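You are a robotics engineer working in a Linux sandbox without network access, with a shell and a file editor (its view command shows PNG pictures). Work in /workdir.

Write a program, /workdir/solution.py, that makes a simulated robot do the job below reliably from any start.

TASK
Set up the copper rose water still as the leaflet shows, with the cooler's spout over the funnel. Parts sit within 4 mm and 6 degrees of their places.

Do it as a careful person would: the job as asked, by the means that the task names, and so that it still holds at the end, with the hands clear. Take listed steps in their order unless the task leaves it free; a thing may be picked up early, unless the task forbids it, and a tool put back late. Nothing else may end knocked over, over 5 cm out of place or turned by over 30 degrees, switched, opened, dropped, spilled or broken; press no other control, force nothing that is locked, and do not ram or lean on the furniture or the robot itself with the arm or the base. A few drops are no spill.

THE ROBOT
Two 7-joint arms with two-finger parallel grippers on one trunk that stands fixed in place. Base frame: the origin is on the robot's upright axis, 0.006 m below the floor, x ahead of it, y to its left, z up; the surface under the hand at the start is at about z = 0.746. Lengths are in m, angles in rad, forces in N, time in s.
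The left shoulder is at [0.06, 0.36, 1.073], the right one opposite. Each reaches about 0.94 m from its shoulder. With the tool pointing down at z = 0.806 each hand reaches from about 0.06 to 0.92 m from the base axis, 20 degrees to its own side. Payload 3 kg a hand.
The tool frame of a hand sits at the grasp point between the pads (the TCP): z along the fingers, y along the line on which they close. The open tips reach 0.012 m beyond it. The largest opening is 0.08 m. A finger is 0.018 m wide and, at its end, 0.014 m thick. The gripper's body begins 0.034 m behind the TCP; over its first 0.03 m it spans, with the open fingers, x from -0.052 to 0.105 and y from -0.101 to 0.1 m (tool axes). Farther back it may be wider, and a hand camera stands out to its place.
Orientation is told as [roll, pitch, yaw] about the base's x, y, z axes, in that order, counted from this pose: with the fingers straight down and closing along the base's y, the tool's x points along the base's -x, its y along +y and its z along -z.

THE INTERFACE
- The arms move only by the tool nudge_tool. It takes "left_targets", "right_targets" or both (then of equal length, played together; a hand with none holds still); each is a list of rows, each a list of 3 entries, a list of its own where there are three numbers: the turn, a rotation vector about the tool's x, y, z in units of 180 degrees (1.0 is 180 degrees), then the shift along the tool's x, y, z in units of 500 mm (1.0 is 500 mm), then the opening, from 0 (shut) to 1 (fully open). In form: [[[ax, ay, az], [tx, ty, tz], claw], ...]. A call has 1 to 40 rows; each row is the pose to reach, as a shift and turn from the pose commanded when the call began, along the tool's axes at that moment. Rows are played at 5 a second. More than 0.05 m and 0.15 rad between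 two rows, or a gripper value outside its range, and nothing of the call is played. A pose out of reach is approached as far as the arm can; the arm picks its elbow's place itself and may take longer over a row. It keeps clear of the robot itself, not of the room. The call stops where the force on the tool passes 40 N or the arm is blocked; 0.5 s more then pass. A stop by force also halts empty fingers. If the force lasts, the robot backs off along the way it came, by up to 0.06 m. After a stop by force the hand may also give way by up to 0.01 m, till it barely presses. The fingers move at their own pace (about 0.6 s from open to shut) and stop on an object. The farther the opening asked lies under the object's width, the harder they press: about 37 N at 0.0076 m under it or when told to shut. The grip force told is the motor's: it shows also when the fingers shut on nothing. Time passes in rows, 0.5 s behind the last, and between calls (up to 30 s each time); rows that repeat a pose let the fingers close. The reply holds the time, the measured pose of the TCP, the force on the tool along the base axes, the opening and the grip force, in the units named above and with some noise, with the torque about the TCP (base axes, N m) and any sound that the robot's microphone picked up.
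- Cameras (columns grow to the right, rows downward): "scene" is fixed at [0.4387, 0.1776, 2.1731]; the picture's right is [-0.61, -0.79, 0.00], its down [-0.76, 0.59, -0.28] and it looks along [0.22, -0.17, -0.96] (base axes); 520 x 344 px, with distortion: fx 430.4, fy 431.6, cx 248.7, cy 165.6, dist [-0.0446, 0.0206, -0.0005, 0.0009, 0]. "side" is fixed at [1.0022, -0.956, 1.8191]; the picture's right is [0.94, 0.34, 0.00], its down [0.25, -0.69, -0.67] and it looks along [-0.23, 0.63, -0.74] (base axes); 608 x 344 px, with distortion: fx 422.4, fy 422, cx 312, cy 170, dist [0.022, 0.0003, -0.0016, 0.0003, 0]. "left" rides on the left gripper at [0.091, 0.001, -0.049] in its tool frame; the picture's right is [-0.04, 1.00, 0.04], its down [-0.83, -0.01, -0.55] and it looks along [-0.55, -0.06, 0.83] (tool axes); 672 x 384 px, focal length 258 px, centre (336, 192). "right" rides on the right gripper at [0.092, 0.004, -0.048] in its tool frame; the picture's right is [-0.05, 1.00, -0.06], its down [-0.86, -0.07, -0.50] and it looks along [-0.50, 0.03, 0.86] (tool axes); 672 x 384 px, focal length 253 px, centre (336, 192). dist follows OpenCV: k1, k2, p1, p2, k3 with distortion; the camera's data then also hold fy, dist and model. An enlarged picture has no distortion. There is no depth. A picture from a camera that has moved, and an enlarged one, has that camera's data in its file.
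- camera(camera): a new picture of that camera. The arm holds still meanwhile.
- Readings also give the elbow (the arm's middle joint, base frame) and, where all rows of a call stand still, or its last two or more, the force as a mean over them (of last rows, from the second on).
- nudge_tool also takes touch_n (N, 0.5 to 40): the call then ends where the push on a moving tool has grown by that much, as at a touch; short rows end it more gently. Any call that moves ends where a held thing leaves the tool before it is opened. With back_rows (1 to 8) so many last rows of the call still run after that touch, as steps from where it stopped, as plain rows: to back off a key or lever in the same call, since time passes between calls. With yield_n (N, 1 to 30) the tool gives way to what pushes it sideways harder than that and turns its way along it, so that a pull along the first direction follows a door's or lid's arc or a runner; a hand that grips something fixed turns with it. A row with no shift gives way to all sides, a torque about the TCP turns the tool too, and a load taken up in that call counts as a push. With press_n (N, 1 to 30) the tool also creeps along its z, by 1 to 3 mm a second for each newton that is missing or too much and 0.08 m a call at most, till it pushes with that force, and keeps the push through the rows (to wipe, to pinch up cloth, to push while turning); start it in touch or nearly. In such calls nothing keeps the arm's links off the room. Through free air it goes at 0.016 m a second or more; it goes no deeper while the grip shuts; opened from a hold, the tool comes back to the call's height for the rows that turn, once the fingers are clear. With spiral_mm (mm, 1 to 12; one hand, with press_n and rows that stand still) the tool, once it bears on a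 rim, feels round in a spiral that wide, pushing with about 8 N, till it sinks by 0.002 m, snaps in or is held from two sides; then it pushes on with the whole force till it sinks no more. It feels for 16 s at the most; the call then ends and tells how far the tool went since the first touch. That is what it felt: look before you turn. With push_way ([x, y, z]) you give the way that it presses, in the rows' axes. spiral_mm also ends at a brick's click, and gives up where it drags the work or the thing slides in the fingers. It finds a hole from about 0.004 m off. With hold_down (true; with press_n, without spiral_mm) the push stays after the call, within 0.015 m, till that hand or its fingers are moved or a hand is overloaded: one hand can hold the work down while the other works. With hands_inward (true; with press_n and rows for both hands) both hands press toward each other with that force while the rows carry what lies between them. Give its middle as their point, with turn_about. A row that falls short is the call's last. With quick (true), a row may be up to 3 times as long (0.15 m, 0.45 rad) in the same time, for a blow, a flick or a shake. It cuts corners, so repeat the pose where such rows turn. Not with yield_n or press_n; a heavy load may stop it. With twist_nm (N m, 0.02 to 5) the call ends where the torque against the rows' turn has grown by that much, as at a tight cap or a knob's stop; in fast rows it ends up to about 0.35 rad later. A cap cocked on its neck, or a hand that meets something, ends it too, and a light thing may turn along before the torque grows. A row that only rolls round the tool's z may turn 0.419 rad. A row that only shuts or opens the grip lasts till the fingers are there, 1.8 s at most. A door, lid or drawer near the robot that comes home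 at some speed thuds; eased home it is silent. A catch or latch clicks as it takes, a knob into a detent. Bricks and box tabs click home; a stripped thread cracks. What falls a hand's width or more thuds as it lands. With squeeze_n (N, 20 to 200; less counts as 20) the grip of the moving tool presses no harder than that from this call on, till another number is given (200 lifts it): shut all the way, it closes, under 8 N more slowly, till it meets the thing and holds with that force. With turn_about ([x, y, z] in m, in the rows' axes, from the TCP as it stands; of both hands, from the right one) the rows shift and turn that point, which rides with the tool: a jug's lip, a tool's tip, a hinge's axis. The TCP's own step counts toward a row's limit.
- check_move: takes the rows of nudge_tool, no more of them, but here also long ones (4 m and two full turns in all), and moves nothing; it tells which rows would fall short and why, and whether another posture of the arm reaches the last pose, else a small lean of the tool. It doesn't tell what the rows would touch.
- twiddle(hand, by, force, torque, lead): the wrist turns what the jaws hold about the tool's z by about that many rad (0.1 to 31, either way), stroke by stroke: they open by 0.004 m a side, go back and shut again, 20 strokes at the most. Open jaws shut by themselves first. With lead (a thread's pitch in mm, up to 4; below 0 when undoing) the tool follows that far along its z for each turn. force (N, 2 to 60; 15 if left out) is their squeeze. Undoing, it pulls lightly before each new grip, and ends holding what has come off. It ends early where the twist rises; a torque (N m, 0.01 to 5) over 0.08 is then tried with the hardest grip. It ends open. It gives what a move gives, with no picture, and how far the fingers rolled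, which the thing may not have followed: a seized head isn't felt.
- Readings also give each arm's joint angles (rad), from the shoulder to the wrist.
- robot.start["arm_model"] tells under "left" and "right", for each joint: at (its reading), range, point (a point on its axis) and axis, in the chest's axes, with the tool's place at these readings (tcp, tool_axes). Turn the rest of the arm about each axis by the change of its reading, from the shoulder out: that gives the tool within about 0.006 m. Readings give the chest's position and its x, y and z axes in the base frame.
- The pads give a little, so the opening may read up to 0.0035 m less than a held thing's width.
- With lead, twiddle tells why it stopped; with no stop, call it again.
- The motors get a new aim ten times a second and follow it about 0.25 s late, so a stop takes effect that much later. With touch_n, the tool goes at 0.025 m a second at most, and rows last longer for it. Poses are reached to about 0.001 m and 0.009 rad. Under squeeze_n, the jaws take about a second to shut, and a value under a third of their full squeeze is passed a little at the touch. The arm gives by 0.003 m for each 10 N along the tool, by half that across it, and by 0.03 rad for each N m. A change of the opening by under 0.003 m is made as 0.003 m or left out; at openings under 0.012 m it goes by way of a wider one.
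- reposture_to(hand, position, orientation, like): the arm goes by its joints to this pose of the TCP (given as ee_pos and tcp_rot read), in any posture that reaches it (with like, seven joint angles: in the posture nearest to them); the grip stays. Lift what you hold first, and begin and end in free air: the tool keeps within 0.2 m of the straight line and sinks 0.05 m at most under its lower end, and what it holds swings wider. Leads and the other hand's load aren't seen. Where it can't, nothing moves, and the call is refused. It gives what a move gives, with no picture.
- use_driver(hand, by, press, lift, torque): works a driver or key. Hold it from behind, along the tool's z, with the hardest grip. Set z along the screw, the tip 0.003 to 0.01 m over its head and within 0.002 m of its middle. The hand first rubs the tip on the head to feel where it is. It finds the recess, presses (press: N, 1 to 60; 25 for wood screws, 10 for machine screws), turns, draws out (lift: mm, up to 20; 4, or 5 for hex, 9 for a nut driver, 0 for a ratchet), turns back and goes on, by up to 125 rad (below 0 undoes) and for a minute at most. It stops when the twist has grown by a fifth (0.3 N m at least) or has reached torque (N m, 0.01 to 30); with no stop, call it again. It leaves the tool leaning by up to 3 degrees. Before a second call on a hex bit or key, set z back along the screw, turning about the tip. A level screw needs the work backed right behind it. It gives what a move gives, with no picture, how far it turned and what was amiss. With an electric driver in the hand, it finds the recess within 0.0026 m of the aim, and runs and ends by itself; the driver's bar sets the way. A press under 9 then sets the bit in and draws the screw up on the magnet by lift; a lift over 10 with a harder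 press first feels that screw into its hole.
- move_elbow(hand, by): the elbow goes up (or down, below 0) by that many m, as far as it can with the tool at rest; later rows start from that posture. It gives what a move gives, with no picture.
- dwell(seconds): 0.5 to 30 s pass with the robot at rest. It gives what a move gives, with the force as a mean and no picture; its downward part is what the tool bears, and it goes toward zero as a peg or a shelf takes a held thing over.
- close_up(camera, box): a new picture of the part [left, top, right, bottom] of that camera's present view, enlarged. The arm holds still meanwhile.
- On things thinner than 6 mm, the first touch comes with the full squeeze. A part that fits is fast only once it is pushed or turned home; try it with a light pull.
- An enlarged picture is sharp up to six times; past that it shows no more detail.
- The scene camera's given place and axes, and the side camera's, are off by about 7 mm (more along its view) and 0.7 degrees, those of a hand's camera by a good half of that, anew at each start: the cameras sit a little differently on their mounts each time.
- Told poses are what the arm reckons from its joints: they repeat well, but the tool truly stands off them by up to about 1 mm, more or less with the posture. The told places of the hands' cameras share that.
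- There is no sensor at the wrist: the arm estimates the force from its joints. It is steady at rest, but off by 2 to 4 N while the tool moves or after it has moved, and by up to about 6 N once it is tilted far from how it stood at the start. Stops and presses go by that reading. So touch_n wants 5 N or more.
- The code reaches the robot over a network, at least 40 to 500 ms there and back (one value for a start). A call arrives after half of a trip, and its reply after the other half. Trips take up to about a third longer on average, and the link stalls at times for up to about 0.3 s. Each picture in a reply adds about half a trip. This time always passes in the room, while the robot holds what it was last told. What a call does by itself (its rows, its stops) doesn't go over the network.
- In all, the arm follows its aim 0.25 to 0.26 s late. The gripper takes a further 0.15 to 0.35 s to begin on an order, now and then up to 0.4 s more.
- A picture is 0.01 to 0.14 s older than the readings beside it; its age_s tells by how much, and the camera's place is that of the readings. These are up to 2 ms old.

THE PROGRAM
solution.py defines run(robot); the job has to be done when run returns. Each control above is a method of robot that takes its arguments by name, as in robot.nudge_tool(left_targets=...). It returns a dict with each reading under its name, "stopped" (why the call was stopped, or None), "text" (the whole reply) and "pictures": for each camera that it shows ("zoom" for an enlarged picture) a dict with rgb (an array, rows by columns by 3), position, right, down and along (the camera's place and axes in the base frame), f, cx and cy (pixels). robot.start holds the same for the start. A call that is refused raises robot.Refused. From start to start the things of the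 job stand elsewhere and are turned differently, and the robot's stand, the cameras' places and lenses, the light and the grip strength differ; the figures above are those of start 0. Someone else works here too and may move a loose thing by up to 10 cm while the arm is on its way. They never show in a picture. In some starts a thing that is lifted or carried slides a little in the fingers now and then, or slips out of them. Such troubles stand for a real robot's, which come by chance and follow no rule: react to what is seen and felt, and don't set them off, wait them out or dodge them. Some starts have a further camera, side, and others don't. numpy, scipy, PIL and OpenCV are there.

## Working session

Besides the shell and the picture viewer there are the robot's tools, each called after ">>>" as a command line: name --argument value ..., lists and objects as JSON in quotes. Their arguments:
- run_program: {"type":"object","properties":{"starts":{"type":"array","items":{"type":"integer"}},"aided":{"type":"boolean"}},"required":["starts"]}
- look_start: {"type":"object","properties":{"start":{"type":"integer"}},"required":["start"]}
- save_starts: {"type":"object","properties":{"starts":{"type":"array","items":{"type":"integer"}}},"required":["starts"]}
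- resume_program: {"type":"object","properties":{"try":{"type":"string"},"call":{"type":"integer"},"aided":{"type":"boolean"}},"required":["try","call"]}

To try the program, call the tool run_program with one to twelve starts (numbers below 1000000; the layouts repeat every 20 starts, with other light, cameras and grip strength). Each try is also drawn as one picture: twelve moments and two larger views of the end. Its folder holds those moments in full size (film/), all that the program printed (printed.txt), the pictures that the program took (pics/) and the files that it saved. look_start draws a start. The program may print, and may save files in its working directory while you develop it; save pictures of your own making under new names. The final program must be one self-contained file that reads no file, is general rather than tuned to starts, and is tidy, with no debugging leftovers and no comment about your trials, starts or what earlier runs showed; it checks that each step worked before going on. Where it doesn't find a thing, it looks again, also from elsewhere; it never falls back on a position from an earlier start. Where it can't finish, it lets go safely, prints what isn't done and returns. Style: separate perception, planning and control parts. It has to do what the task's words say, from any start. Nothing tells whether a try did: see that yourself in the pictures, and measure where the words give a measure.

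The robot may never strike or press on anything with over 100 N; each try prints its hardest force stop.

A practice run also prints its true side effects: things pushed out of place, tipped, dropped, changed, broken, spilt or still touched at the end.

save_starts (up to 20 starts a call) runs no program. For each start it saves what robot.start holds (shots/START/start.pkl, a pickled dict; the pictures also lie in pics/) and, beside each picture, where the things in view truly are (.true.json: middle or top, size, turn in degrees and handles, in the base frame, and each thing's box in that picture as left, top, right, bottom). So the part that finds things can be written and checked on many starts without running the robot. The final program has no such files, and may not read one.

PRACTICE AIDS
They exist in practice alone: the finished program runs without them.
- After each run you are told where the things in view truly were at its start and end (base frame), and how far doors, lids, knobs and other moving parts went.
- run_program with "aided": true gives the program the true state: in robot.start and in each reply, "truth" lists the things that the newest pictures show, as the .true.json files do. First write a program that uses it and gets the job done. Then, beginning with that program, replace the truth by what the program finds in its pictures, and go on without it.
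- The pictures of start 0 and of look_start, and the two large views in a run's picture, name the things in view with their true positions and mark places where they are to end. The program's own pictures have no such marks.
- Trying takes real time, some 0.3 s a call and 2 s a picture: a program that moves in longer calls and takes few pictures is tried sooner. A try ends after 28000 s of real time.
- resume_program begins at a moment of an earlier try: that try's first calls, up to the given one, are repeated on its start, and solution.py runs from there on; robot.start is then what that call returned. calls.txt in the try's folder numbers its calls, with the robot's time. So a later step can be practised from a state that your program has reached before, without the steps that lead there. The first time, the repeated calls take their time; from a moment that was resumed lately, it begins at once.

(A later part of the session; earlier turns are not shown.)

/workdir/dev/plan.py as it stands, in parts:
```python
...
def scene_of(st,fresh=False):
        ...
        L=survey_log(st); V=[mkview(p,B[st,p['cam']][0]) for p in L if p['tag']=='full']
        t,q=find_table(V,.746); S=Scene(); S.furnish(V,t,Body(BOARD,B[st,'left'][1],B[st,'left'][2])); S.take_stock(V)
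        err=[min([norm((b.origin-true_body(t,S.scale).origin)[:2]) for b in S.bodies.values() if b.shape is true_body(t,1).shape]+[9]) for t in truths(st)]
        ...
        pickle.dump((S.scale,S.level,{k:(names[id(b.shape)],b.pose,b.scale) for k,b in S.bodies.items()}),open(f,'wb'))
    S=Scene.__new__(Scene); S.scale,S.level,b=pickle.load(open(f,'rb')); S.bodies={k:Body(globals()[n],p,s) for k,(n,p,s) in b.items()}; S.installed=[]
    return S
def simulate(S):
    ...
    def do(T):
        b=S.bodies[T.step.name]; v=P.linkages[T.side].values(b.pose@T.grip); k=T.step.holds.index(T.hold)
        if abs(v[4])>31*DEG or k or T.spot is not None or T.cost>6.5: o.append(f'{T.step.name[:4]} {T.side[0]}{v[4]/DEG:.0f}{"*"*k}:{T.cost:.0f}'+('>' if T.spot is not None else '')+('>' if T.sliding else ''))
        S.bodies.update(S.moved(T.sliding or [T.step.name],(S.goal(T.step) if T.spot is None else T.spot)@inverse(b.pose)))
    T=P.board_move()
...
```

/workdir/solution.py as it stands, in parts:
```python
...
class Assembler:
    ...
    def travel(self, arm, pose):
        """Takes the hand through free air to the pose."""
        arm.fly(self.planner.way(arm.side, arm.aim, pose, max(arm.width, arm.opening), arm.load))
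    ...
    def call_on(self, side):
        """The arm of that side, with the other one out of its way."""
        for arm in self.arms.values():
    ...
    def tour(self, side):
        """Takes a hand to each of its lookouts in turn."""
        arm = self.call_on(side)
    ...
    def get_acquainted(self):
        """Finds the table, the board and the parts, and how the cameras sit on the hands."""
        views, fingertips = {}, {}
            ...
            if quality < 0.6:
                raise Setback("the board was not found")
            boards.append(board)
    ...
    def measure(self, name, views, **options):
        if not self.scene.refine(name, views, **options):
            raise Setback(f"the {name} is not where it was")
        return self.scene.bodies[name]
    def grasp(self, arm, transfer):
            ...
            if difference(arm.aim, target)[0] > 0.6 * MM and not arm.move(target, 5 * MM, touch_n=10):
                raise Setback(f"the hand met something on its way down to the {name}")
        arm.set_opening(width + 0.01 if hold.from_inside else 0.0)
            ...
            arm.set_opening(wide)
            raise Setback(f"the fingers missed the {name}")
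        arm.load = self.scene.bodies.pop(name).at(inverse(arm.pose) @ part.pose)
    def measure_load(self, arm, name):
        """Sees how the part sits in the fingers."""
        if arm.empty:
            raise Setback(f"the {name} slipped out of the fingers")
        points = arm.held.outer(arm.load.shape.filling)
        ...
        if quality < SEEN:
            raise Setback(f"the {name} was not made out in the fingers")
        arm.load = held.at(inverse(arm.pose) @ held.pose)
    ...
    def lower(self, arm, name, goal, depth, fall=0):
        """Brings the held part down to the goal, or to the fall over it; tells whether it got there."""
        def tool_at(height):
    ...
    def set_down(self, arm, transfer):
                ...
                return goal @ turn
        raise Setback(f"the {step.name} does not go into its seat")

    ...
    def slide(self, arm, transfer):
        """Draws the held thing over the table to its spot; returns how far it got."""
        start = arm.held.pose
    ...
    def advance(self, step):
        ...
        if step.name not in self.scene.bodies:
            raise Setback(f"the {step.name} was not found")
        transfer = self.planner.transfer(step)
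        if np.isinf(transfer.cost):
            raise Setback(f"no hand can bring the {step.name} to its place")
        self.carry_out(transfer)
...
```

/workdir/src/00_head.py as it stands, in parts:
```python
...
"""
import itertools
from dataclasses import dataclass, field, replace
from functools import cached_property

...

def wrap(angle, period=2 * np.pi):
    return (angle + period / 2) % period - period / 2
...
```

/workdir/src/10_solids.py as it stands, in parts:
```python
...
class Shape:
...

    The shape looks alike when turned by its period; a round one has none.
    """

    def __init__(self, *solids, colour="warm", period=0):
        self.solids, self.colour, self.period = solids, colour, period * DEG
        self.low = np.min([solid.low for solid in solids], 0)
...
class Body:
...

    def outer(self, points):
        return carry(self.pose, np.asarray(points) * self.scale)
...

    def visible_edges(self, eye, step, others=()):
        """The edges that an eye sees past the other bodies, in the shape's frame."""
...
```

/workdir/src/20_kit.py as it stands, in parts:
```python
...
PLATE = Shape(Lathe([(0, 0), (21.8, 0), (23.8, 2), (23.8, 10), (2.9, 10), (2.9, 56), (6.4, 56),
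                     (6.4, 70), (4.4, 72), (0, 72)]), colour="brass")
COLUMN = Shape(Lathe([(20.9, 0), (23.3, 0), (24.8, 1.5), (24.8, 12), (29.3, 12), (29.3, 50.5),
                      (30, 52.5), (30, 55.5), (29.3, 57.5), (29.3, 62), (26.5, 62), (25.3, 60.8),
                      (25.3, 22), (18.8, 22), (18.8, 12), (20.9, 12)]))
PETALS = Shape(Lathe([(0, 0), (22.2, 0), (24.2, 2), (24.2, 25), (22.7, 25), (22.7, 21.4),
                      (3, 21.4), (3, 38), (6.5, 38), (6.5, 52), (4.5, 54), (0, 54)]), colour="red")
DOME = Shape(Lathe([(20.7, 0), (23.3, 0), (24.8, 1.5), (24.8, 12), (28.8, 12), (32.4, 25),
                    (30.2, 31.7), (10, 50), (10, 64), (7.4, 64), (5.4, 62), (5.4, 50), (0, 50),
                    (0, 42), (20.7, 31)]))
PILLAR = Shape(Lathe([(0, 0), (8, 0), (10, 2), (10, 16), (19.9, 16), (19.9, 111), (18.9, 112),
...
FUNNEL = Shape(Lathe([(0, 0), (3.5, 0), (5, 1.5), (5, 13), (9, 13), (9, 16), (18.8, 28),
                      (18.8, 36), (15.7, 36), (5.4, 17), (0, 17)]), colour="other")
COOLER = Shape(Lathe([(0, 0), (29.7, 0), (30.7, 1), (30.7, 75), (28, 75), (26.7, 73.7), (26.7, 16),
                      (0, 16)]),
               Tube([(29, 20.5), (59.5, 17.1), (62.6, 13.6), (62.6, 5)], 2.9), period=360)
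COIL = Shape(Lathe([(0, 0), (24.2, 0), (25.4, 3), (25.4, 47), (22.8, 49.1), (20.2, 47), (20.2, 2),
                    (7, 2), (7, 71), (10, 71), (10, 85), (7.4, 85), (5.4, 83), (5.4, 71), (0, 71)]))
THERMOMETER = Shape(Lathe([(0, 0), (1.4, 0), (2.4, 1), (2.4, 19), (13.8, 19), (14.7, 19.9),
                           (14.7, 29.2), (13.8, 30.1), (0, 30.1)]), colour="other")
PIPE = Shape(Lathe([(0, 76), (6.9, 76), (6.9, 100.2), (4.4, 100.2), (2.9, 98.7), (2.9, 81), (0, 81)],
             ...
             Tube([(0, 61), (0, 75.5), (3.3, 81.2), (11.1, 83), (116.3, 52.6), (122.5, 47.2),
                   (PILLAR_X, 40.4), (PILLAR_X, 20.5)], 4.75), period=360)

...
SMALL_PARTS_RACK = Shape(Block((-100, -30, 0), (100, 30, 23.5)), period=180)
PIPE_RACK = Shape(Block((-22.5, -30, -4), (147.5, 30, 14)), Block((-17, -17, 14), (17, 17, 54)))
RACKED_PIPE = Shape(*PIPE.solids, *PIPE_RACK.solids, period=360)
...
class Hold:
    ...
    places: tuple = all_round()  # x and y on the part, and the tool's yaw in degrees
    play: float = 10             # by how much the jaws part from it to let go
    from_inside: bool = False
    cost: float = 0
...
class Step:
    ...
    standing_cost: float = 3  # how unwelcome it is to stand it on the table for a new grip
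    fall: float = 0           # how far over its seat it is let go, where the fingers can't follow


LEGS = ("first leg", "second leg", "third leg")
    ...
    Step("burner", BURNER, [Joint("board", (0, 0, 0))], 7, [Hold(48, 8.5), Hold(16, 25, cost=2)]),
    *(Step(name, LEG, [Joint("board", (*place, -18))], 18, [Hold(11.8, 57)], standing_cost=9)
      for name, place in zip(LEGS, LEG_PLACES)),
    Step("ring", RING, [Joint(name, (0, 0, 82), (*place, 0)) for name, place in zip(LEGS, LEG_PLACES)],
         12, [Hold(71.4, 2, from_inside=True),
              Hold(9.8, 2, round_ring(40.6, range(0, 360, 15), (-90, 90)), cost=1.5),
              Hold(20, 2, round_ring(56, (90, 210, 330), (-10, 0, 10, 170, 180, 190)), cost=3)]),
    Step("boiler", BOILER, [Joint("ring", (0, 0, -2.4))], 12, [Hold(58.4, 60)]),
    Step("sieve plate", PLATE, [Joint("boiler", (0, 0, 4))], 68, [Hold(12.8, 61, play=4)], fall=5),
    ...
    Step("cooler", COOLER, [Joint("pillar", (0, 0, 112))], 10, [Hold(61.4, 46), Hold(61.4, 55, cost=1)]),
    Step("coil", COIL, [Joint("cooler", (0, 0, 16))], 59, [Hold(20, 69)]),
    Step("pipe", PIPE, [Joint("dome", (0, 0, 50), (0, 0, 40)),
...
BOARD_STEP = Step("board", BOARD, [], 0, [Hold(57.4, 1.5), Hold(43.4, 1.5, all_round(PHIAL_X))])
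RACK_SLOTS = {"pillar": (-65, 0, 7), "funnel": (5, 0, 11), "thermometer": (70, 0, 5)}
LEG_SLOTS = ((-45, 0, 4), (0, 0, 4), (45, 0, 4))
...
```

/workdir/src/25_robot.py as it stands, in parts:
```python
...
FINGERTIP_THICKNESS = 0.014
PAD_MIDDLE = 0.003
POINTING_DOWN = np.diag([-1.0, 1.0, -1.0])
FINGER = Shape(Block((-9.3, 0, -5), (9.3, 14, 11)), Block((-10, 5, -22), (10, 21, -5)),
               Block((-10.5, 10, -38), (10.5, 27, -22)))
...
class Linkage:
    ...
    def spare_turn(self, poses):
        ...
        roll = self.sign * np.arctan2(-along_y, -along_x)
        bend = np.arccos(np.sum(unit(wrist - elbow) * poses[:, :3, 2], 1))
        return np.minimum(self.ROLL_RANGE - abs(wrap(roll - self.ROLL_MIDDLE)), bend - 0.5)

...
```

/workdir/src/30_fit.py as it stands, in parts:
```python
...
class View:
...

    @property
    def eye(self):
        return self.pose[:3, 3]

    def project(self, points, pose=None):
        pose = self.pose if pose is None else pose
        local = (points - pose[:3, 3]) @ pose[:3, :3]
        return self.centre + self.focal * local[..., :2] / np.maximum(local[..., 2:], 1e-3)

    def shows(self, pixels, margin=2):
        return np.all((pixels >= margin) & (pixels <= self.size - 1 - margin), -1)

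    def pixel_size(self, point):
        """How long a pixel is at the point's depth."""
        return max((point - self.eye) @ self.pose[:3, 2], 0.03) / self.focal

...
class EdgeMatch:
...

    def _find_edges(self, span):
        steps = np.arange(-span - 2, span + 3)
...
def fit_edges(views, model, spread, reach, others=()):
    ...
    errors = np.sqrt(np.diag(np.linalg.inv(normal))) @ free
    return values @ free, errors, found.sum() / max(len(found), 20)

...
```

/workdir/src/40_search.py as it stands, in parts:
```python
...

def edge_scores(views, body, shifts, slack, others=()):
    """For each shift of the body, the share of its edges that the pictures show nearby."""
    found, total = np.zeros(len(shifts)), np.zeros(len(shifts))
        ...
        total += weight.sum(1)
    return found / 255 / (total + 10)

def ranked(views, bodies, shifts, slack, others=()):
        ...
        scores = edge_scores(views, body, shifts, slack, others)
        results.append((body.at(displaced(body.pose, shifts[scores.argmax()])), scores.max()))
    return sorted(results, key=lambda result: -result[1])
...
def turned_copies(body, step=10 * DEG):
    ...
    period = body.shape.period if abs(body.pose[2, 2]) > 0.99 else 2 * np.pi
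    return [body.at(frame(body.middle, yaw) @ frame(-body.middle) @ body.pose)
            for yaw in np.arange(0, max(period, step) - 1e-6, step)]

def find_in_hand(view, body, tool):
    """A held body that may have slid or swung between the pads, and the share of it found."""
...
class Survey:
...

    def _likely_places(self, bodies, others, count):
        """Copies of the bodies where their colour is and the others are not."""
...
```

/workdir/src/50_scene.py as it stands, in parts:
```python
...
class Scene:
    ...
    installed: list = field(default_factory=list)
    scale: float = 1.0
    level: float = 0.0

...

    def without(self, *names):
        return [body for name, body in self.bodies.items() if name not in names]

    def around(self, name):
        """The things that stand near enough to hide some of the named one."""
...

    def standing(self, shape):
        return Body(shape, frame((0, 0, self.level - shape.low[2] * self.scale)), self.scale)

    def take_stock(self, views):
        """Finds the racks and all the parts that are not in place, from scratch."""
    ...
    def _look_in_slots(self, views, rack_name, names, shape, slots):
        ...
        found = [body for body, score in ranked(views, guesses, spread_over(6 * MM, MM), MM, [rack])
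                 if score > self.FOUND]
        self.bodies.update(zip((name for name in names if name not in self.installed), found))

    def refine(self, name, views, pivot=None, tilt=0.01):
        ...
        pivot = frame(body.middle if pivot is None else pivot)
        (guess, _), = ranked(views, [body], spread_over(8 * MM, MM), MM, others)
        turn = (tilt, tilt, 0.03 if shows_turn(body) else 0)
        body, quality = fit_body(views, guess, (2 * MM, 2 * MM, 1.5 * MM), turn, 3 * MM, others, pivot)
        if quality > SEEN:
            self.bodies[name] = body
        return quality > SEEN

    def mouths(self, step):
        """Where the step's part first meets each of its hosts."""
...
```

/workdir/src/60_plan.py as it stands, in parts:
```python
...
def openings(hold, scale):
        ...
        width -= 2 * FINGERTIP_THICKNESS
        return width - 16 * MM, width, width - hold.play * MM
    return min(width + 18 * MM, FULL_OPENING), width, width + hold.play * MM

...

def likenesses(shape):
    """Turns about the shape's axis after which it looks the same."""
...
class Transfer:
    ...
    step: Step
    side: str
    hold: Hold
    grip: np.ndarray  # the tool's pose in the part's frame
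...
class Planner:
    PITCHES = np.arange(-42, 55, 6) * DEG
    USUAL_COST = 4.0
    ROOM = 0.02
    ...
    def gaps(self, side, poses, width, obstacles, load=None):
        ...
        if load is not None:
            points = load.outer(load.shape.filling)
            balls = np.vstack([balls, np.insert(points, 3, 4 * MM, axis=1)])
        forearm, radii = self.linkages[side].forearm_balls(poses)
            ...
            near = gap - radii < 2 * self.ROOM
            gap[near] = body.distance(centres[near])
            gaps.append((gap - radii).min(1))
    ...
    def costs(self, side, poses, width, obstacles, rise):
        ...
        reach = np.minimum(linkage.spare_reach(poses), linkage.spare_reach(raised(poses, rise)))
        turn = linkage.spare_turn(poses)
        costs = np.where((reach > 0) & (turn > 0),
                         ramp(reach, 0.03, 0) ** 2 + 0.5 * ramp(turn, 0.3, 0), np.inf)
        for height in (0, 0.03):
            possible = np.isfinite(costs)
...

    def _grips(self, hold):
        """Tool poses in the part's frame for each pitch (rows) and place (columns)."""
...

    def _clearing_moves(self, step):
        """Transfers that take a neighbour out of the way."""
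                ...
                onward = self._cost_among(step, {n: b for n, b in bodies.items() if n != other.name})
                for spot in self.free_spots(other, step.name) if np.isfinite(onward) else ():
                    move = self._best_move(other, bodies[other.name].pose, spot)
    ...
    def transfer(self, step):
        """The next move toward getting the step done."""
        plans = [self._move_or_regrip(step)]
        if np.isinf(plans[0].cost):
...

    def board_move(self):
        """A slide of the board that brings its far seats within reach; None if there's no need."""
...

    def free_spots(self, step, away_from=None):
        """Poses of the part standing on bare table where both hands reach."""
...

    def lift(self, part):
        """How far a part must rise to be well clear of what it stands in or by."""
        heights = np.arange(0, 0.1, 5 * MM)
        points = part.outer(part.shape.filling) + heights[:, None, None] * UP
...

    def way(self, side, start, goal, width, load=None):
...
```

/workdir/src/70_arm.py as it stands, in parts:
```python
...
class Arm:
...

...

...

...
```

View /workdir/pics/m.png

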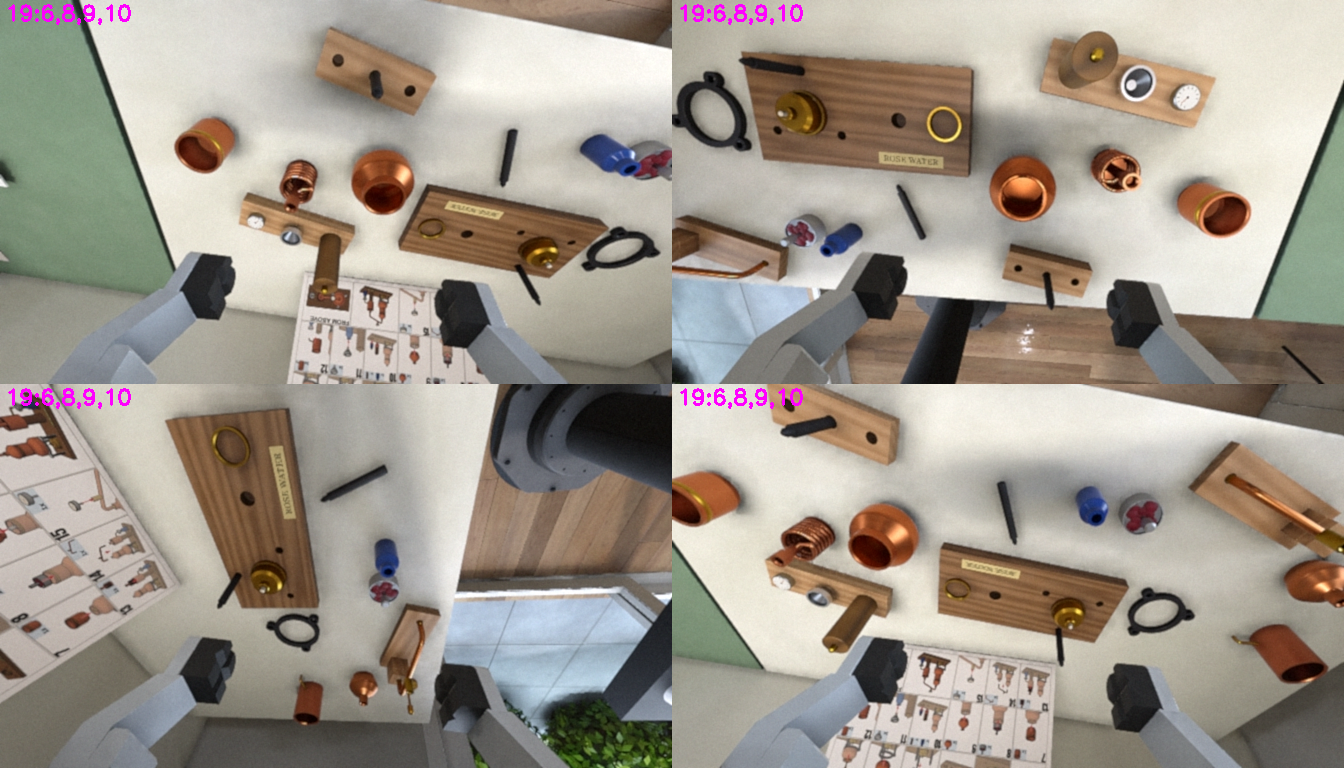

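```bash
cd /workdir && cp -r src /tmp/src_017 && cat > /tmp/e.py <<'E'
from ed import *
# ---- solids
sub(10,'''    def outer(self, points):''','''    def shifted(self, shift):
        return self.at(displaced(self.pose, shift))

    def turned(self, turn):
        """The body turned about its middle by a rotation vector."""
        return self.at(displaced(frame(self.middle), 0, turn) @ frame(-self.middle) @ self.pose)

    def resting_on(self, level):
        return self.shifted((level - self.bottom) * UP)

    def outer(self, points):''')
sub(10,'''    def visible_edges(''','''    @property
    def filling(self):
        return self.outer(self.shape.filling)

    @property
    def bottom(self):
        """The height of its lowest point."""
        from_afar = self.inner(self.middle + [7.0, 3.0, 0])
        return self.outer(self.shape.edges(from_afar, MM)[0])[:, 2].min()

    @property
    def upright(self):
        return tilt_of(self.pose) < 6 * DEG

    def visible_edges(''')
# ---- fit
sub(30,'max(len(found), 20)','max(len(found), 50)')
# ---- search
sub(40,'''def edge_scores(views, body, shifts, slack, others=()):
    """For each shift of the body, the share of its edges that the pictures show nearby."""''',
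'''def count_edges(views, body, shifts, slack, others=()):
    """For each shift of the body, how many of its edge points show nearby, and how many should."""''')
sub(40,'return found / 255 / (total + 10)','''return found / 255, total


def edge_scores(views, body, shifts, slack, others=()):
    found, total = count_edges(views, body, shifts, slack, others)
    return found / (total + 10)''')
sub(40,'body.at(displaced(body.pose, shifts[scores.argmax()]))','body.shifted(shifts[scores.argmax()])')
cut(40,'    return [body.at(frame(body.middle, yaw)','def find_in_hand','''    return [body.turned(yaw * UP) for yaw in np.arange(0, max(period, step) - 1e-6, step)]


def fallen_copies(body):
    """The standing body upright, lying and upside down, in every turn."""
    tilts = (0, 90, -90, 180) if body.shape.period else (0, 60, 90, 115, 180)
    return [copy for tilt in tilts
            for copy in turned_copies(body.turned(tilt * DEG * body.pose[:3, 0]).resting_on(body.bottom))]


def fit_freely(views, body, others):
    """Fits a body that may be well off in place and lean; also gives the share of it found."""
    for angle, slack in ((12 * DEG, 4 * MM), (6 * DEG, 2 * MM), (3 * DEG, MM)):
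        shifts, best = grid(*[np.arange(-2, 3) * slack] * 3), 0
        turns = angle * np.vstack([np.zeros(3), np.eye(3), -np.eye(3)])
        for _ in range(4):
            body, score = ranked(views, map(body.turned, turns), shifts, slack, others)[0]
            if score < best + 0.005:
                break
            best = score
    if body.shape.period:
        spins = [body.at(body.pose @ frame(yaw=yaw)) for yaw in np.arange(0, body.shape.period, 4 * DEG)]
        body = ranked(views, spins, np.zeros((1, 3)), MM, others)[0][0]
    return fit_body(views, body, [2 * MM] * 3, [0.03] * 3, 3 * MM, others, frame(body.middle))


''')
cut(40,'    def _likely_places',None,'''    def _relief(self, others):
        """Over each cell, how high the others stand; beyond the table there is no room at all."""
        relief = np.full((len(self.XS), len(self.YS)), np.inf)
        for body in (self.table, *others):
            cells = (body.filling[:, 1::-1] - [self.YS[0], self.XS[0]]) / self.CELL
            cv2.fillConvexPoly(relief, cv2.convexHull(np.int32(cells + 0.5)), body.filling[:, 2].max())
        return relief

    def _likely_places(self, bodies, others, count):
        """Copies of the bodies where their colour is and the others are not."""
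        relief, places = self._relief(others), []
        for body in bodies:
            points = body.filling[:60] - body.middle * (1 - UP)
            share = np.mean([np.roll(self.layer(body.shape.colour, point[2]) * (relief < point[2] + 7 * MM),
                                     -np.round(0.9 * point[:2] / self.CELL).astype(int), (0, 1))
                             for point in points], 0)
            for i, j in np.argwhere((share == cv2.dilate(share, np.ones((9, 9)))) & (share > 0.3)):
                places.append((share[i, j], body, np.array([self.XS[i], self.YS[j], 0])))
        chosen, taken = [], np.zeros((0, 3))
        for share, body, place in sorted(places, key=lambda place: -place[0]):
            if len(chosen) < count and np.sum(norm(taken - place) < 0.03) < min(count // 3, 25):
                chosen.append((body.shifted(place - body.middle * (1 - UP)), share))
                taken = np.vstack([taken, place])
        return chosen

    def leads(self, bodies, others, count, slack=3 * MM):
        """Copies of the bodies where colour and edges fit, with the colour's share; the best first."""
        results = []
        for guess, share in self._likely_places(bodies, others, count):
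            (guess, score), = ranked(self.views, [guess], spread_over(15 * MM, slack), slack)
            results.append((guess, share, score * share))
        return [result[:2] for result in sorted(results, key=lambda result: -result[2])]

    def find(self, body, others=(), slack=3 * MM):
        """The body at the place and turn on the table that fit it best, and its score."""
        copies, fits = turned_copies(body), []
        for guess, share in self.leads(copies, others, 12 + len(copies), slack)[:3]:
            turn = (0, 0, 0.1 * (len(copies) > 1))
            guess, _ = fit_body(self.views, guess, (0.005, 0.005, 0), turn, 2 * slack, others,
                                frame(guess.middle))
            fits.append((guess, share * clarity_of(self.views, guess, others)))
        return max(fits, key=lambda fit: fit[1], default=(body, 0.0))
''')
E
PYTHONPATH=tools python /tmp/e.py && cat > dev/t3.py <<'E'
# statistics: is a thing still where it was, from single wide views
from plan import *
rng=np.random.default_rng(0); R=[]
for st in (0,3,7,12,16):
    L=survey_log(st); V=[mkview(p,B[st,p['cam']][0]) for p in L if p['tag']=='full']; S=scene_of(st)
    for n,b in S.bodies.items():
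        if n in S.FIXTURES: continue
        oth=S.around(n)
        for k in range(50):
            f=b.shifted(np.r_[rng.uniform(-.15,.15,2),0])
            if min(o.distance(f.filling).min() for o in S.without('table'))>0.015 and S.bodies['table'].inner(f.filling)[:,0].min()>0: break
        else: f=None
        for vs in [[v] for v in V]+[V]:
            a,t=count_edges(vs,b,spread_over(2*MM,2*MM),MM,oth); r=[a.max()/max(t.max(),1),t.max(),np.nan,0]
            if f: a,t=count_edges(vs,f,spread_over(2*MM,2*MM),MM,[o for o in S.without(*S.FIXTURES) if o.distance(f.middle)<.13]); r[2:]=a.max()/max(t.max(),1),t.max()
            R.append((n,len(vs),norm(vs[0].eye-b.middle),*r))
for n in dict.fromkeys(r[0] for r in R):
    a=np.array([r[1:] for r in R if r[0]==n]); s=a[(a[:,0]==1)&(a[:,1]<.45)]; m=a[a[:,0]>1]
    t=s[s[:,3]>25,2]; f=s[s[:,5]>25,4]
    print(f'{n:16s} pts {np.median(s[s[:,3]>0,3]):3.0f} single true',np.percentile(t,[0,10,50]),'false',np.percentile(f,[50,90,100]) if len(f) else '','| all: true min %.2f false max %.2f'%(m[:,2].min(),np.nanmax(np.r_[m[:,4],0])))
E
cd /workdir && python dev/t3.py
```

```text
board            pts 164 single true [0.82 0.84 0.87] false  | all: true min 0.80 false max 0.00
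pipe rack        pts  70 single true [0.69 0.72 0.76] false [0.02 0.08 0.09] | all: true min 0.72 false max 0.05
boiler           pts 102 single true [0.73 0.75 0.79] false [0.05 0.09 0.14] | all: true min 0.78 false max 0.07
cooler           pts  95 single true [0.78 0.84 0.87] false [0.02 0.06 0.11] | all: true min 0.86 false max 0.06
small parts rack pts  55 single true [0.73 0.74 0.8 ] false [0.01 0.04 0.07] | all: true min 0.75 false max 0.10
dome             pts  71 single true [0.74 0.76 0.8 ] false [0.02 0.03 0.05] | all: true min 0.76 false max 0.05
coil             pts 118 single true [0.7  0.73 0.78] false [0.02 0.06 0.09] | all: true min 0.74 false max 0.06
column           pts 141 single true [0.8  0.83 0.84] false [0.02 0.07 0.09] | all: true min 0.83 false max 0.05
sieve plate      pts  74 single true [0.72 0.73 0.77] false [0.03 0.06 0.19] | all: true min 0.74 false max 0.06
leg rack         pts  59 single true [0.74 0.77 0.83] false [0.01 0.01 0.01] | all: true min 0.79 false max 0.05
petal sieve      pts 108 single true [0.56 0.62 0.67] false [0.02 0.04 0.07] | all: true min 0.66 false max 0.07
ring             pts 169 single true [0.72 0.73 0.77] false [0.02 0.03 0.03] | all: true min 0.72 false max 0.02
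burner           pts 100 single true [0.71 0.72 0.77] false [0.02 0.07 0.13] | all: true min 0.67 false max 0.10
phial            pts  69 single true [0.78 0.79 0.83] false [0.01 0.04 0.06] | all: true min 0.81 false max 0.05
pipe             pts  72 single true [0.71 0.74 0.78] false [0.02 0.15 0.18] | all: true min 0.72 false max 0.09
first leg        pts  48 single true [0.67 0.72 0.77] false [0.02 0.13 0.36] | all: true min 0.74 false max 0.15
second leg       pts  48 single true [0.6  0.72 0.75] false [0.04 0.13 0.2 ] | all: true min 0.73 false max 0.11
third leg        pts  48 single true [0.58 0.65 0.76] false [0.05 0.21 0.51] | all: true min 0.68 false max 0.16
pillar           pts  64 single true [0.64 0.68 0.78] false [0.03 0.11 0.18] | all: true min 0.72 false max 0.07
funnel           pts  63 single true [0.72 0.76 0.81] false [0.02 0.05 0.07] | all: true min 0.69 false max 0.04
thermometer      pts  61 single true [0.77 0.78 0.82] false [0.01 0.11 0.23] | all: true min 0.69 false max 0.08
```

```bash
cd /workdir && cat > /tmp/e.py <<'E'
from ed import *
sub('00','import itertools\n','import itertools\nfrom collections import Counter\n')
# ---- shapes
sub(10,'''    The shape looks alike when turned by its period; a round one has none.
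    """

    def __init__(self, *solids, colour="warm", period=0):
        self.solids, self.colour, self.period = solids, colour, period * DEG''',
'''    The shape looks alike when turned by its period; a round one has none. When it has
    fallen over, it lies tipped about its x axis by one of the given angles.
    """

    def __init__(self, *solids, colour="warm", period=0, lies=(90,)):
        self.solids, self.colour = solids, colour
        self.period, self.lies = period * DEG, np.multiply(lies, DEG)''')
sub(10,'''    def resting_on(self, level):
        return self.shifted((level - self.bottom) * UP)
''','''    def tipped(self, angle):
        """The body turned about its x axis, and resting on the same level as before."""
        body = self.turned(angle * self.pose[:3, 0])
        return body.shifted((self.bottom - body.bottom) * UP)
''')
cut(20,'RING = ','PLATE = ','''RING = Shape(Lathe([(35.7, 0), (45.5, 0), (45.5, 9.8), (36.8, 9.8), (35.7, 8.7)]),
             *(Lathe([(4.7, 0), (10, 0), (10, 9.8), (5.9, 9.8), (4.7, 8.6)], place)
               for place in LEG_PLACES), colour="dark", period=120, lies=())
BOILER = Shape(Lathe([(0, 0), (31, 0), (35, 4), (35, 12), (42, 12), (44.7, 17.3), (44.7, 40),
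                      (29.2, 59), (29.2, 71.8), (27, 71.8), (25.5, 70.3), (25.5, 59), (40, 40),
                      (40, 14), (31, 14), (31, 4), (0, 4)]), lies=(90, 116, 180))
''')
sub(20,'(0, 0, -2.4)','(0, 0, -2.2)')
sub(20,'(4.4, 72), (0, 72)]), colour="brass")','(4.4, 72), (0, 72)]), colour="brass", lies=(106,))')
sub(20,'(18.8, 12), (20.9, 12)]))','(18.8, 12), (20.9, 12)]), lies=(90, 180))')
sub(20,'(4.5, 54), (0, 54)]), colour="red")','(4.5, 54), (0, 54)]),\n               colour="red", lies=(90, 123))')
sub(20,'(0, 42), (20.7, 31)]))','(0, 42), (20.7, 31)]), lies=(72, 122))')
sub(20,'(5.4, 17), (0, 17)]), colour="other")','(5.4, 17), (0, 17)]), colour="other", lies=(62.5, 180))')
sub(20,'''(62.6, 5)], 2.9), period=360)''','''(62.6, 5)], 2.9),
               period=360, lies=(90, -90, 180))''')
sub(20,'''(5.4, 83), (5.4, 71), (0, 71)]))''','''(5.4, 83), (5.4, 71), (0, 71)]),
             lies=(90, 112))
COIL_STEM = Shape(Lathe([(0, 52), (7, 52), (7, 71), (10, 71), (10, 85), (7.4, 85), (5.4, 83),
                         (5.4, 71), (0, 71)]))''')
sub(20,'(13.8, 30.1), (0, 30.1)]), colour="other")','(13.8, 30.1), (0, 30.1)]), colour="other", lies=(57, 90, 180))')
sub(20,'(PILLAR_X, 20.5)], 4.75), period=360)','(PILLAR_X, 20.5)], 4.75), period=360, lies=(88, -88))')
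sub(20,'''    play: float = 10             # by how much the jaws part from it to let go
''','''    gape: float = 18             # by how much the jaws part from it to come to it
    play: float = 10             # and to let it go
''')
sub(20,'''where the fingers can't follow
''','''where the fingers can't follow
    showing: Shape = None     # what shows of it in its seat, where that is little
''')
sub(20,'18, [Hold(11.8, 57)], standing_cost=9)\n      for name','18, [Hold(11.8, 57), Hold(11.8, 66, cost=1)],\n           standing_cost=9) for name')
sub(20,'59, [Hold(20, 69)]),','59, [Hold(20, 69)], showing=COIL_STEM),')
sub(20,'Hold(71.4, 2, from_inside=True)','Hold(71.4, 2, gape=16, from_inside=True)')
# ---- robot
sub(25,'''        bend = np.arccos(np.sum(unit(wrist - elbow) * poses[:, :3, 2], 1))
        return np.minimum(self.ROLL_RANGE - abs(wrap(roll - self.ROLL_MIDDLE)), bend - 0.5)''',
'''        forearm, axis = wrist - elbow, poses[:, :3, 2]
        twist = angle_between(np.cross(UP, forearm), np.cross(forearm, axis))
        return np.min([self.ROLL_RANGE - abs(wrap(roll - self.ROLL_MIDDLE)),
                       angle_between(forearm, axis) - 0.5, 2 - twist], 0)''')
sub('00','def wrap(','''def angle_between(vectors, others):
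    return np.arccos(np.sum(unit(vectors) * unit(others), -1))


def wrap(''')
sub(25,'PAD_MIDDLE = 0.003\n','PAD_MIDDLE = 0.003\nCAMERA = np.array([0.091, 0.0, -0.049])\n')
# ---- search
sub(40,'''    tilts = (0, 90, -90, 180) if body.shape.period else (0, 60, 90, 115, 180)
    return [copy for tilt in tilts
            for copy in turned_copies(body.turned(tilt * DEG * body.pose[:3, 0]).resting_on(body.bottom))]
''','''    return [copy for tilt in (0, *body.shape.lies) for copy in turned_copies(body.tipped(tilt))]


def levelled(body):
    """A round body, spun about its axis till its x axis is level; any other as it is."""
    spin = 0 if body.shape.period else np.arctan2(-body.pose[2, 0], body.pose[2, 1])
    return body.at(body.pose @ frame(yaw=spin))
''')
sub(40,'The standing body upright, lying and upside down, in every turn.','A standing body in every way that it may come to rest.')
sub(40,'def find_in_hand','''def find_fallen(views, body, place, others):
    """A body that stands, lies or leans near the place, and the share of it found."""
    copies = [copy.shifted(place - copy.middle) for copy in fallen_copies(body)]
    guesses = []
    for guess, _ in ranked(views, copies, grid(*[np.arange(-5, 6) * 4 * MM] * 3), 4 * MM, others):
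        if all(angle_between(guess.pose[:3, 2], other.pose[:3, 2]) > 25 * DEG for other in guesses):
            guesses.append(guess)
    fits = [fit_freely(views, guess, others) for guess in guesses[:4]]
    best = levelled(max(fits, key=lambda fit: fit[1])[0])
    fits.append(fit_freely(views, best.turned(np.pi * best.pose[:3, 0]), others))
    best, quality = max((fit for fit in fits if len(body.shape.lies) or fit[0].pose[2, 2] > 0),
                        key=lambda fit: fit[1])
    return levelled(best), quality


def find_in_hand''')
sub(40,'body.filling[:, 2].max())','\n                               np.percentile(body.filling[:, 2], 85))')
sub(40,'0.5)), \n','0.5)),\n')
sub(40,'relief < point[2] + 7 * MM','relief < point[2]')
# ---- scene
cut(50,'    def around(','    def standing','''    def near(self, point, *but):
        """The things that stand near enough to hide some of what is at the point."""
        return [body for body in self.without(*but, *self.FIXTURES) if body.distance(point) < 0.16]

    def around(self, name):
        return self.near(self.bodies[name].middle, name)

''')
cut(50,'    def take_stock(','    def _find','''    def gone(self, views, share):
        """The things of which the views show less than that share of what they should."""
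        names = []
        for name, body in self.bodies.items():
            if name not in self.FIXTURES:
                found, total = count_edges(views, body, spread_over(2 * MM, 2 * MM), 1.3 * MM,
                                           self.without(name, "table", "walls"))
                if total.min() > 20 + 5 * len(views) and found.max() < share * total.min():
                    names.append(name)
        return names

    def forget(self, name):
        self.bodies.pop(name, None)
        self.installed = [other for other in self.installed if other != name]

    def take_stock(self, survey):
        """Finds the racks and the parts, standing as they are laid out."""
        wanted = {step.name: step.shape for step in STEPS if step.name not in RACKED}
        wanted.update({**RACKS, "pipe rack": RACKED_PIPE})
        for name in sorted(wanted, key=lambda name: -np.prod(wanted[name].high - wanted[name].low)):
            self._find(survey, name, wanted[name])
        self._look_in_racks(survey.views)

    def update(self, survey):
        """Follows the board and the racks, and forgets the parts that are not where they were."""
        if "board" in self.gone(survey.views, 0.55):
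            board = self.bodies["board"]
            turns = [board.turned(yaw * DEG * UP) for yaw in range(-30, 31, 2)]
            found = ranked(survey.views, turns, spread_over(0.1, 5 * MM), 5 * MM)[0][0]
            found, _ = fit_body(survey.views, found, (0.005, 0.005, 0), (0, 0, 0.03), 8 * MM)
            self.bodies.update(self.moved(["board", *self.installed], found.pose @ inverse(board.pose)))
        shifted = set(self.gone(survey.views, 0.5)) - {"board", *self.installed}
        for name in shifted | set(self.gone(survey.views, 0.25)) - {"board"}:
            self.forget(name)
        for name in RACKS.keys() - self.bodies.keys():
            self._find(survey, name, RACKS[name])
        self._look_in_racks(survey.views)

    def leads(self, step, survey):
        """The places where a lost part may have come to rest, the likeliest first."""
        copies = [copy.shifted(rise * UP) for copy in fallen_copies(self.standing(step.shape))
                  for rise in (0, -BOARD.low[2] * self.scale)]
        places = []
        for guess, _ in survey.leads(copies, self.without("table", "walls"), 300):
            if all(norm(guess.middle - place) > 0.04 for place in places):
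                places.append(guess.middle)
        return places[:4]

''')
sub(50,'''                 if score > self.FOUND]
        self.bodies.update(zip((name for name in names if name not in self.installed), found))''',
'''                 if score > 0.5 and all(norm(other.middle - body.middle) > 0.015
                                        for other in self.without(rack_name))]
        self.bodies.update(zip([name for name in names if name not in self.bodies], found))''')
cut(50,'        (guess, _), = ranked(views, [body], spread_over(8','        if quality > SEEN','''        (guess, _), = ranked(views, [body], spread_over(8 * MM, MM), MM, others)
        spread = (2 * MM, 2 * MM, 1.5 * MM), (tilt, tilt, 0.03 if shows_turn(body) else 0)
        starts = [guess] if norm(guess.origin - body.origin) < 2.5 * MM else [body, guess]
        body, quality = max((fit_body(views, start, *spread, 3 * MM, others, pivot) for start in starts),
                            key=lambda fit: fit[1])
''')
sub(50,'''    def mouths(self''','''    def hosts_ready(self, step):
        return all(joint.host in ("board", *self.installed) for joint in step.joints)

    def mouths(self''')
sub(20,'Block((-17, -17, 14), (17, 17, 54)))','Block((-17, -17, 14), (17, 17, 54)),\n                  period=360)')
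sub(20,'RACK_SLOTS = ','RACKS = {"pipe rack": PIPE_RACK, "small parts rack": SMALL_PARTS_RACK, "leg rack": LEG_RACK}\nRACK_SLOTS = ')
# ---- plan
sub(60,'return width - 16 * MM, width','return width - hold.gape * MM, width')
sub(60,'min(width + 18 * MM, FULL','min(width + hold.gape * MM, FULL')
cut(60,'    side: str\n','    sliding','''    spot: np.ndarray = None
    cost: float = np.inf
    side: str = None
    hold: Hold = None
    grip: np.ndarray = None     # the tool's pose in the part's frame
    release: np.ndarray = None  # the tool's pose where it lets go
''')
sub(60,'''    PITCHES = np.arange(-42, 55, 6) * DEG
''','')
sub(60,'''            points = load.outer(load.shape.filling)
            balls = np.vstack([balls, np.insert(points, 3, 4 * MM, axis=1)])''','''            balls = np.vstack([balls, np.insert(load.filling, 3, 4 * MM, axis=1)])''')
sub(60,'''            gap[near] = body.distance(centres[near])''','''            if near.any():
                gap[near] = body.distance(centres[near])''')
sub(60,'''        turn = linkage.spare_turn(poses)
        costs = np.where((reach > 0) & (turn > 0),
                         ramp(reach, 0.03, 0) ** 2 + 0.5 * ramp(turn, 0.3, 0), np.inf)
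''','''        turn, lean = linkage.spare_turn(poses), angle_between(poses[:, :3, 2], -UP)
        camera_low = poses[:, 2, 0] < 0
        costs = (ramp(reach, 0.03, 0) ** 2 + 0.5 * ramp(turn, 0.3, 0) + 0.1 * (1 + poses[:, 0, 0])
                 + (lean / (30 * DEG)) ** 2 * np.where(camera_low, 1.0, 0.5))
        too_steep = (lean > np.where(camera_low, 56, 80) * DEG) | (abs(poses[:, 2, 1]) > 0.3)
        costs[(reach < 0) | (turn < 0) | too_steep] = np.inf
''')
cut(60,'    def _grips(','    def _clearing_moves','''    def _grips(self, hold, pose):
        """Tool poses in the frame of a part at the pose, for each pitch (rows) and place (columns).

        A thin part that lies is gripped with the very tips, which stay off the table.
        """
        steepest = 54 + 6 * round(tilt_of(pose) / (6 * DEG))
        pitch = np.arange(-steepest, steepest + 1, 6)[:, None] * DEG
        corner = (abs(np.cos(pitch)) + abs(np.sin(pitch))) * 9 * MM
        back = np.sign(pitch) * (corner - 4 * MM) * (hold.width < 15 and tilt_of(pose) > 65 * DEG)
        x, y, yaw = np.transpose(hold.places * np.array([MM * self.scene.scale] * 2 + [DEG]))
        values = np.broadcast_arrays(x + back * np.cos(yaw), y + back * np.sin(yaw),
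                                     hold.lowest * MM * self.scene.scale + corner, 0, pitch, yaw)
        grips = tool_poses(np.stack(values, -1).reshape(-1, 6)) @ frame(-PAD_MIDDLE * UP)
        return grips.reshape(len(pitch), -1, 4, 4)

    def _grip_costs(self, side, step, hold, grips, pose, placing=False):
        """The cost of each grip on the part when it is at the pose."""
        wide, _, released = openings(hold, self.scene.scale)
        pose = raised(pose, placing * step.fall * MM)
        obstacles = [*self.scene.without(step.name), Body(step.shape, pose, self.scene.scale)]
        costs = self.costs(side, pose @ grips.reshape(-1, 4, 4), released if placing else wide,
                           obstacles, step.depth * MM + 0.01 if placing else 0.05)
        return costs.reshape(grips.shape[:-2])

    @staticmethod
    def _blindness(step, grips):
        """A cost for grips with which an end of the part is out of the camera's view."""
        ends = np.array([(*joint.on_part, 1 / MM) for joint in step.joints]) * MM
        return 2 * ramp((inverse(grips)[..., 0, :] @ ends.T).max(-1), 0.06, 0.09)

    def _best_move(self, step, start, spot=None):
        """The best transfer of the part from a pose to a spot, else to its place."""
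        end = self.scene.goal(step) if spot is None else spot
        moves = [Transfer(step, spot)]
        for hold, side in itertools.product(step.holds, SIDES):
            grips = self._grips(hold, start)
            taking = self._grip_costs(side, step, hold, grips, start) + self._blindness(step, grips)
            if not step.shape.period:
                taking[taking > taking.min(1, keepdims=True)] = np.inf
            grips, taking = grips[np.isfinite(taking)], taking[np.isfinite(taking)]
            if len(grips):
                releases = likenesses(step.shape) @ grips[:, None]
                costs = taking[:, None] + self._grip_costs(side, step, hold, releases, end, spot is None)
                i, j = np.unravel_index(costs.argmin(), costs.shape)
                moves.append(Transfer(step, spot, costs[i, j] + hold.cost, side, hold, grips[i],
                                      end @ releases[i, j]))
        return cheapest(moves)

    def _by_way_of(self, step, start, spots, onward):
        """The best transfer to one of the spots, counting the cost of going on from there."""
        moves = [self._best_move(step, start, spot) for spot in spots]
        return cheapest([Transfer(step)] + [replace(move, cost=move.cost + onward(move.spot))
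                                            for move in moves if np.isfinite(move.cost)])

    def _move_or_regrip(self, step, start):
        """The transfer to the part's place, or else to a spot where it stands for a new grip."""
        plans = [self._best_move(step, start)]
        if plans[0].cost > step.standing_cost + self.USUAL_COST:
            plans.append(self._by_way_of(step, start, self.free_spots(step), lambda spot:
                                         step.standing_cost + self._best_move(step, spot).cost))
        return cheapest(plans)

    def _cost_among(self, step, bodies):
        """What the step would cost if the things stood as given."""
        planner = Planner(replace(self.scene, bodies=bodies), self.linkages)
        return planner._move_or_regrip(step, bodies[step.name].pose).cost

''')
sub(60,'self.free_spots(other, step.name)','self.free_spots(other, away_from=step.name)')
cut(60,'        plans = [self._move_or_regrip(step)]','    def board_move','''        part = self.scene.bodies[step.name]
        plan = self._move_or_regrip(step, part.pose)
        if np.isfinite(plan.cost):
            return plan
        tight = [replace(hold, gape=6, play=min(hold.play, 6), cost=hold.cost + 3) for hold in step.holds]
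        step = replace(step, holds=step.holds + tight)
        plans = [self._move_or_regrip(step, part.pose)]
        if np.isinf(plans[0].cost) and not part.upright:
            plans.append(self._by_way_of(step, part.pose, self._lying_spots(step),
                                         lambda spot: self._move_or_regrip(step, spot).cost))
        if np.isinf(cheapest(plans).cost):
            plans += self._clearing_moves(step)
            plans += self._rack_moves(step) if step.name == "pipe" and part.upright else ()
        return cheapest(plans)

''')
cut(60,'    def free_spots(','    def lift','''    def free_spots(self, step, tilt=0.0, away_from=None):
        """Poses of the part, standing or lying, on bare table where both hands reach."""
        table, part = self.scene.bodies["table"], self.scene.standing(step.shape).tipped(tilt)
        places = table.outer(grid(np.arange(0.08 if tilt else 0.05, 0.25, 0.01),
                                  np.arange(-0.5, 0.5, 0.01), [0]))
        room = np.min([body.distance(places + 5 * MM * UP)
                       for body in self.scene.without("table", step.name)], 0)
        merit = np.minimum(room, 0.09) - 0.15 * norm(places[:, :2] - [0.55, 0])
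        merit[room < norm((part.filling - part.middle)[:, :2]).max() + 0.015] = -np.inf
        if away_from:
            merit[norm(places - self.scene.bodies[away_from].origin) < 0.22] = -np.inf
        spots = []
        while len(spots) < 3 and np.isfinite(merit.max()):
            spots.append(places[merit.argmax()])
            merit[norm(places - spots[-1]) < 0.08] = -np.inf
        return [copy.shifted((spot - part.middle) * (1 - UP)).pose
                for spot in spots for copy in turned_copies(part, 70 * DEG)]

    def _lying_spots(self, step):
        """Where to lay a part down anew; the pipe may lie with its socket at the table's edge."""
        spots = [spot for tilt in step.shape.lies for spot in self.free_spots(step, tilt)
                 if abs(tilt) == step.shape.lies[0]]
        if step.name == "pipe":
            table, others = self.scene.bodies["table"], self.scene.without("table", "pipe")
            for tilt, along in itertools.product(PIPE.lies, np.arange(-0.45, 0.5, 0.05)):
                pipe = self.scene.standing(PIPE).tipped(tilt)
                pipe = pipe.turned((yaw_of(table.pose) - np.sign(tilt) * np.pi / 2) * UP)
                pipe = pipe.shifted((table.outer([0.047, along, 0]) - pipe.middle) * (1 - UP))
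                if all(other.distance(pipe.filling).min() > 0.015 for other in others):
                    spots.append(pipe.pose)
        return spots

    def turn_to_place(self, transfer, load, goal):
        """The turn of the held part, of those that look alike, that is best to place it with."""
        turns = likenesses(transfer.step.shape)
        grips = turns @ inverse(load.pose)
        costs = self._grip_costs(transfer.side, transfer.step, transfer.hold, grips, goal, True)
        if np.isinf(costs.min()):
            raise Setback(f"the {transfer.step.name} can't be placed as it is held")
        return turns[np.argmin(costs + angle_between((goal @ grips)[:, :3, 1], transfer.release[:3, 1]))]

''')
sub(60,'points = part.outer(part.shape.filling) + heights','points = part.filling + heights')
cut(60,'    def way(',None,'''    def way(self, side, start, goal, width, load=None):
        """Tool poses that lead from start to goal through free air; a load is carried low."""
        linkage, obstacles = self.linkages[side], self.scene.without()
        ends = self.gaps(side, np.array([start, goal]), width, obstacles, load)

        def lack(poses):
            """How much room each pose lacks; near the way's ends less will do."""
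            need = np.min([gap[:, None] + 0.25 * norm(poses[:, :3, 3] - end[:3, 3]) - 8 * MM
                           for gap, end in zip(ends.T, (start, goal))], 0)
            gaps = self.gaps(side, poses, width, obstacles, load)
            return np.max(np.minimum(need, self.ROOM) - gaps, 0, initial=0)

        ways = []
        for bend in (0, -0.05, 0.05, -0.1, 0.1, -0.17, -0.25) if load else (0, -0.08, -0.16, -0.24):
            poses = self._way_over(linkage, start, goal, bend, lack, low=load is not None)
            cost = self._risk(poses, load) if load else norm(np.diff(poses[:, :3, 3], axis=0)).sum()
            ways.append((lack(poses).max(), cost, poses))
        shortfall, _, poses = min(ways, key=lambda way: (max(way[0], 3 * MM), way[1]))
        if shortfall > self.ROOM / 2:
            raise Setback(f"the {side} hand has no free way")
        return poses

    @staticmethod
    def _way_over(linkage, start, goal, bend, lack, low):
        """The way that bends outward by so much and climbs wherever room is lacking."""
        first, last = linkage.values(start), linkage.values(goal)
        count = 2 + int(max((norm((last - first)[:2]) + abs(bend)) / 0.025, norm((last - first)[3:]) / 0.11))
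        values = np.linspace(first, last, count)
        values[:, 0] = np.maximum(values[:, 0] + bend * np.sin(np.linspace(0, np.pi, count)),
                                  np.minimum(values[:, 0], 0.5))
        values[1:-1, 2] = (min if low else max)(first[2], last[2])
        tight = np.ones(count, bool)
        while tight.any() and values[:, 2].max() < 1.3:
            tight[tight] = lack(linkage.within_reach(tool_poses(values[tight]))) > 0
            values[tight, 2] += 0.015
        apart = np.maximum(abs(np.arange(count) - np.arange(count)[:, None]) - 1, 0)
        values[:, 2] = np.max(values[:, 2] - apart * (0.05 if low else 0.015), 1)
        return linkage.within_reach(linkage.line(start, *tool_poses(values), goal, step=0.03))

    def _risk(self, poses, load):
        """The way's length, weighted by how far the load could fall and by what it might hit."""
        path = poses[:, :3, :3] @ load.middle + poses[:, :3, 3]
        beneath = path * (1 - UP) + (self.scene.level + 5 * MM) * UP
        room = np.min([body.distance(beneath) for body in self.scene.without("table")], 0)
        from_edge = self.scene.bodies["table"].inner(beneath)[:, 0]
        harm = (path[:, 2] - self.scene.level) * (1 + 3 * ramp(room, 0.08, 0)) + ramp(from_edge, 0.1, 0)
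        return harm[1:] @ norm(np.diff(path, axis=0))
''')
sub(60,'def likenesses(','''def vantage(point, tool, distance):
    """The tool pose, turned as the given one, whose camera sees the point past the fingers."""
    pose = tool.copy()
    pose[:3, 3] = point - tool[:3, :3] @ (CAMERA + distance * unit(np.array([-0.4, 0, 1])))
    return pose


def likenesses(''')
# ---- arm
sub(70,'''        self.force = np.array(reply[f"{self.side}_force"])
''','''        self.force = np.array(reply[f"{self.side}_force"])
        self.elbow = np.array(reply[f"{self.side}_elbow"])

    def _command(self, control, **arguments):
        """Runs a control that moves the arm; tells whether it ran to its end."""
        try:
            reply = control(**arguments)
        except self.robot.Refused as refusal:
            raise Setback(f"a move of the {self.side} arm was refused") from refusal
        self._read(reply)
        return not reply["stopped"]
''')
cut(70,'        reply = self.robot.nudge_tool','    def _near_aim','''        ended = self._command(self.robot.nudge_tool, **{f"{self.side}_targets": rows}, **options)
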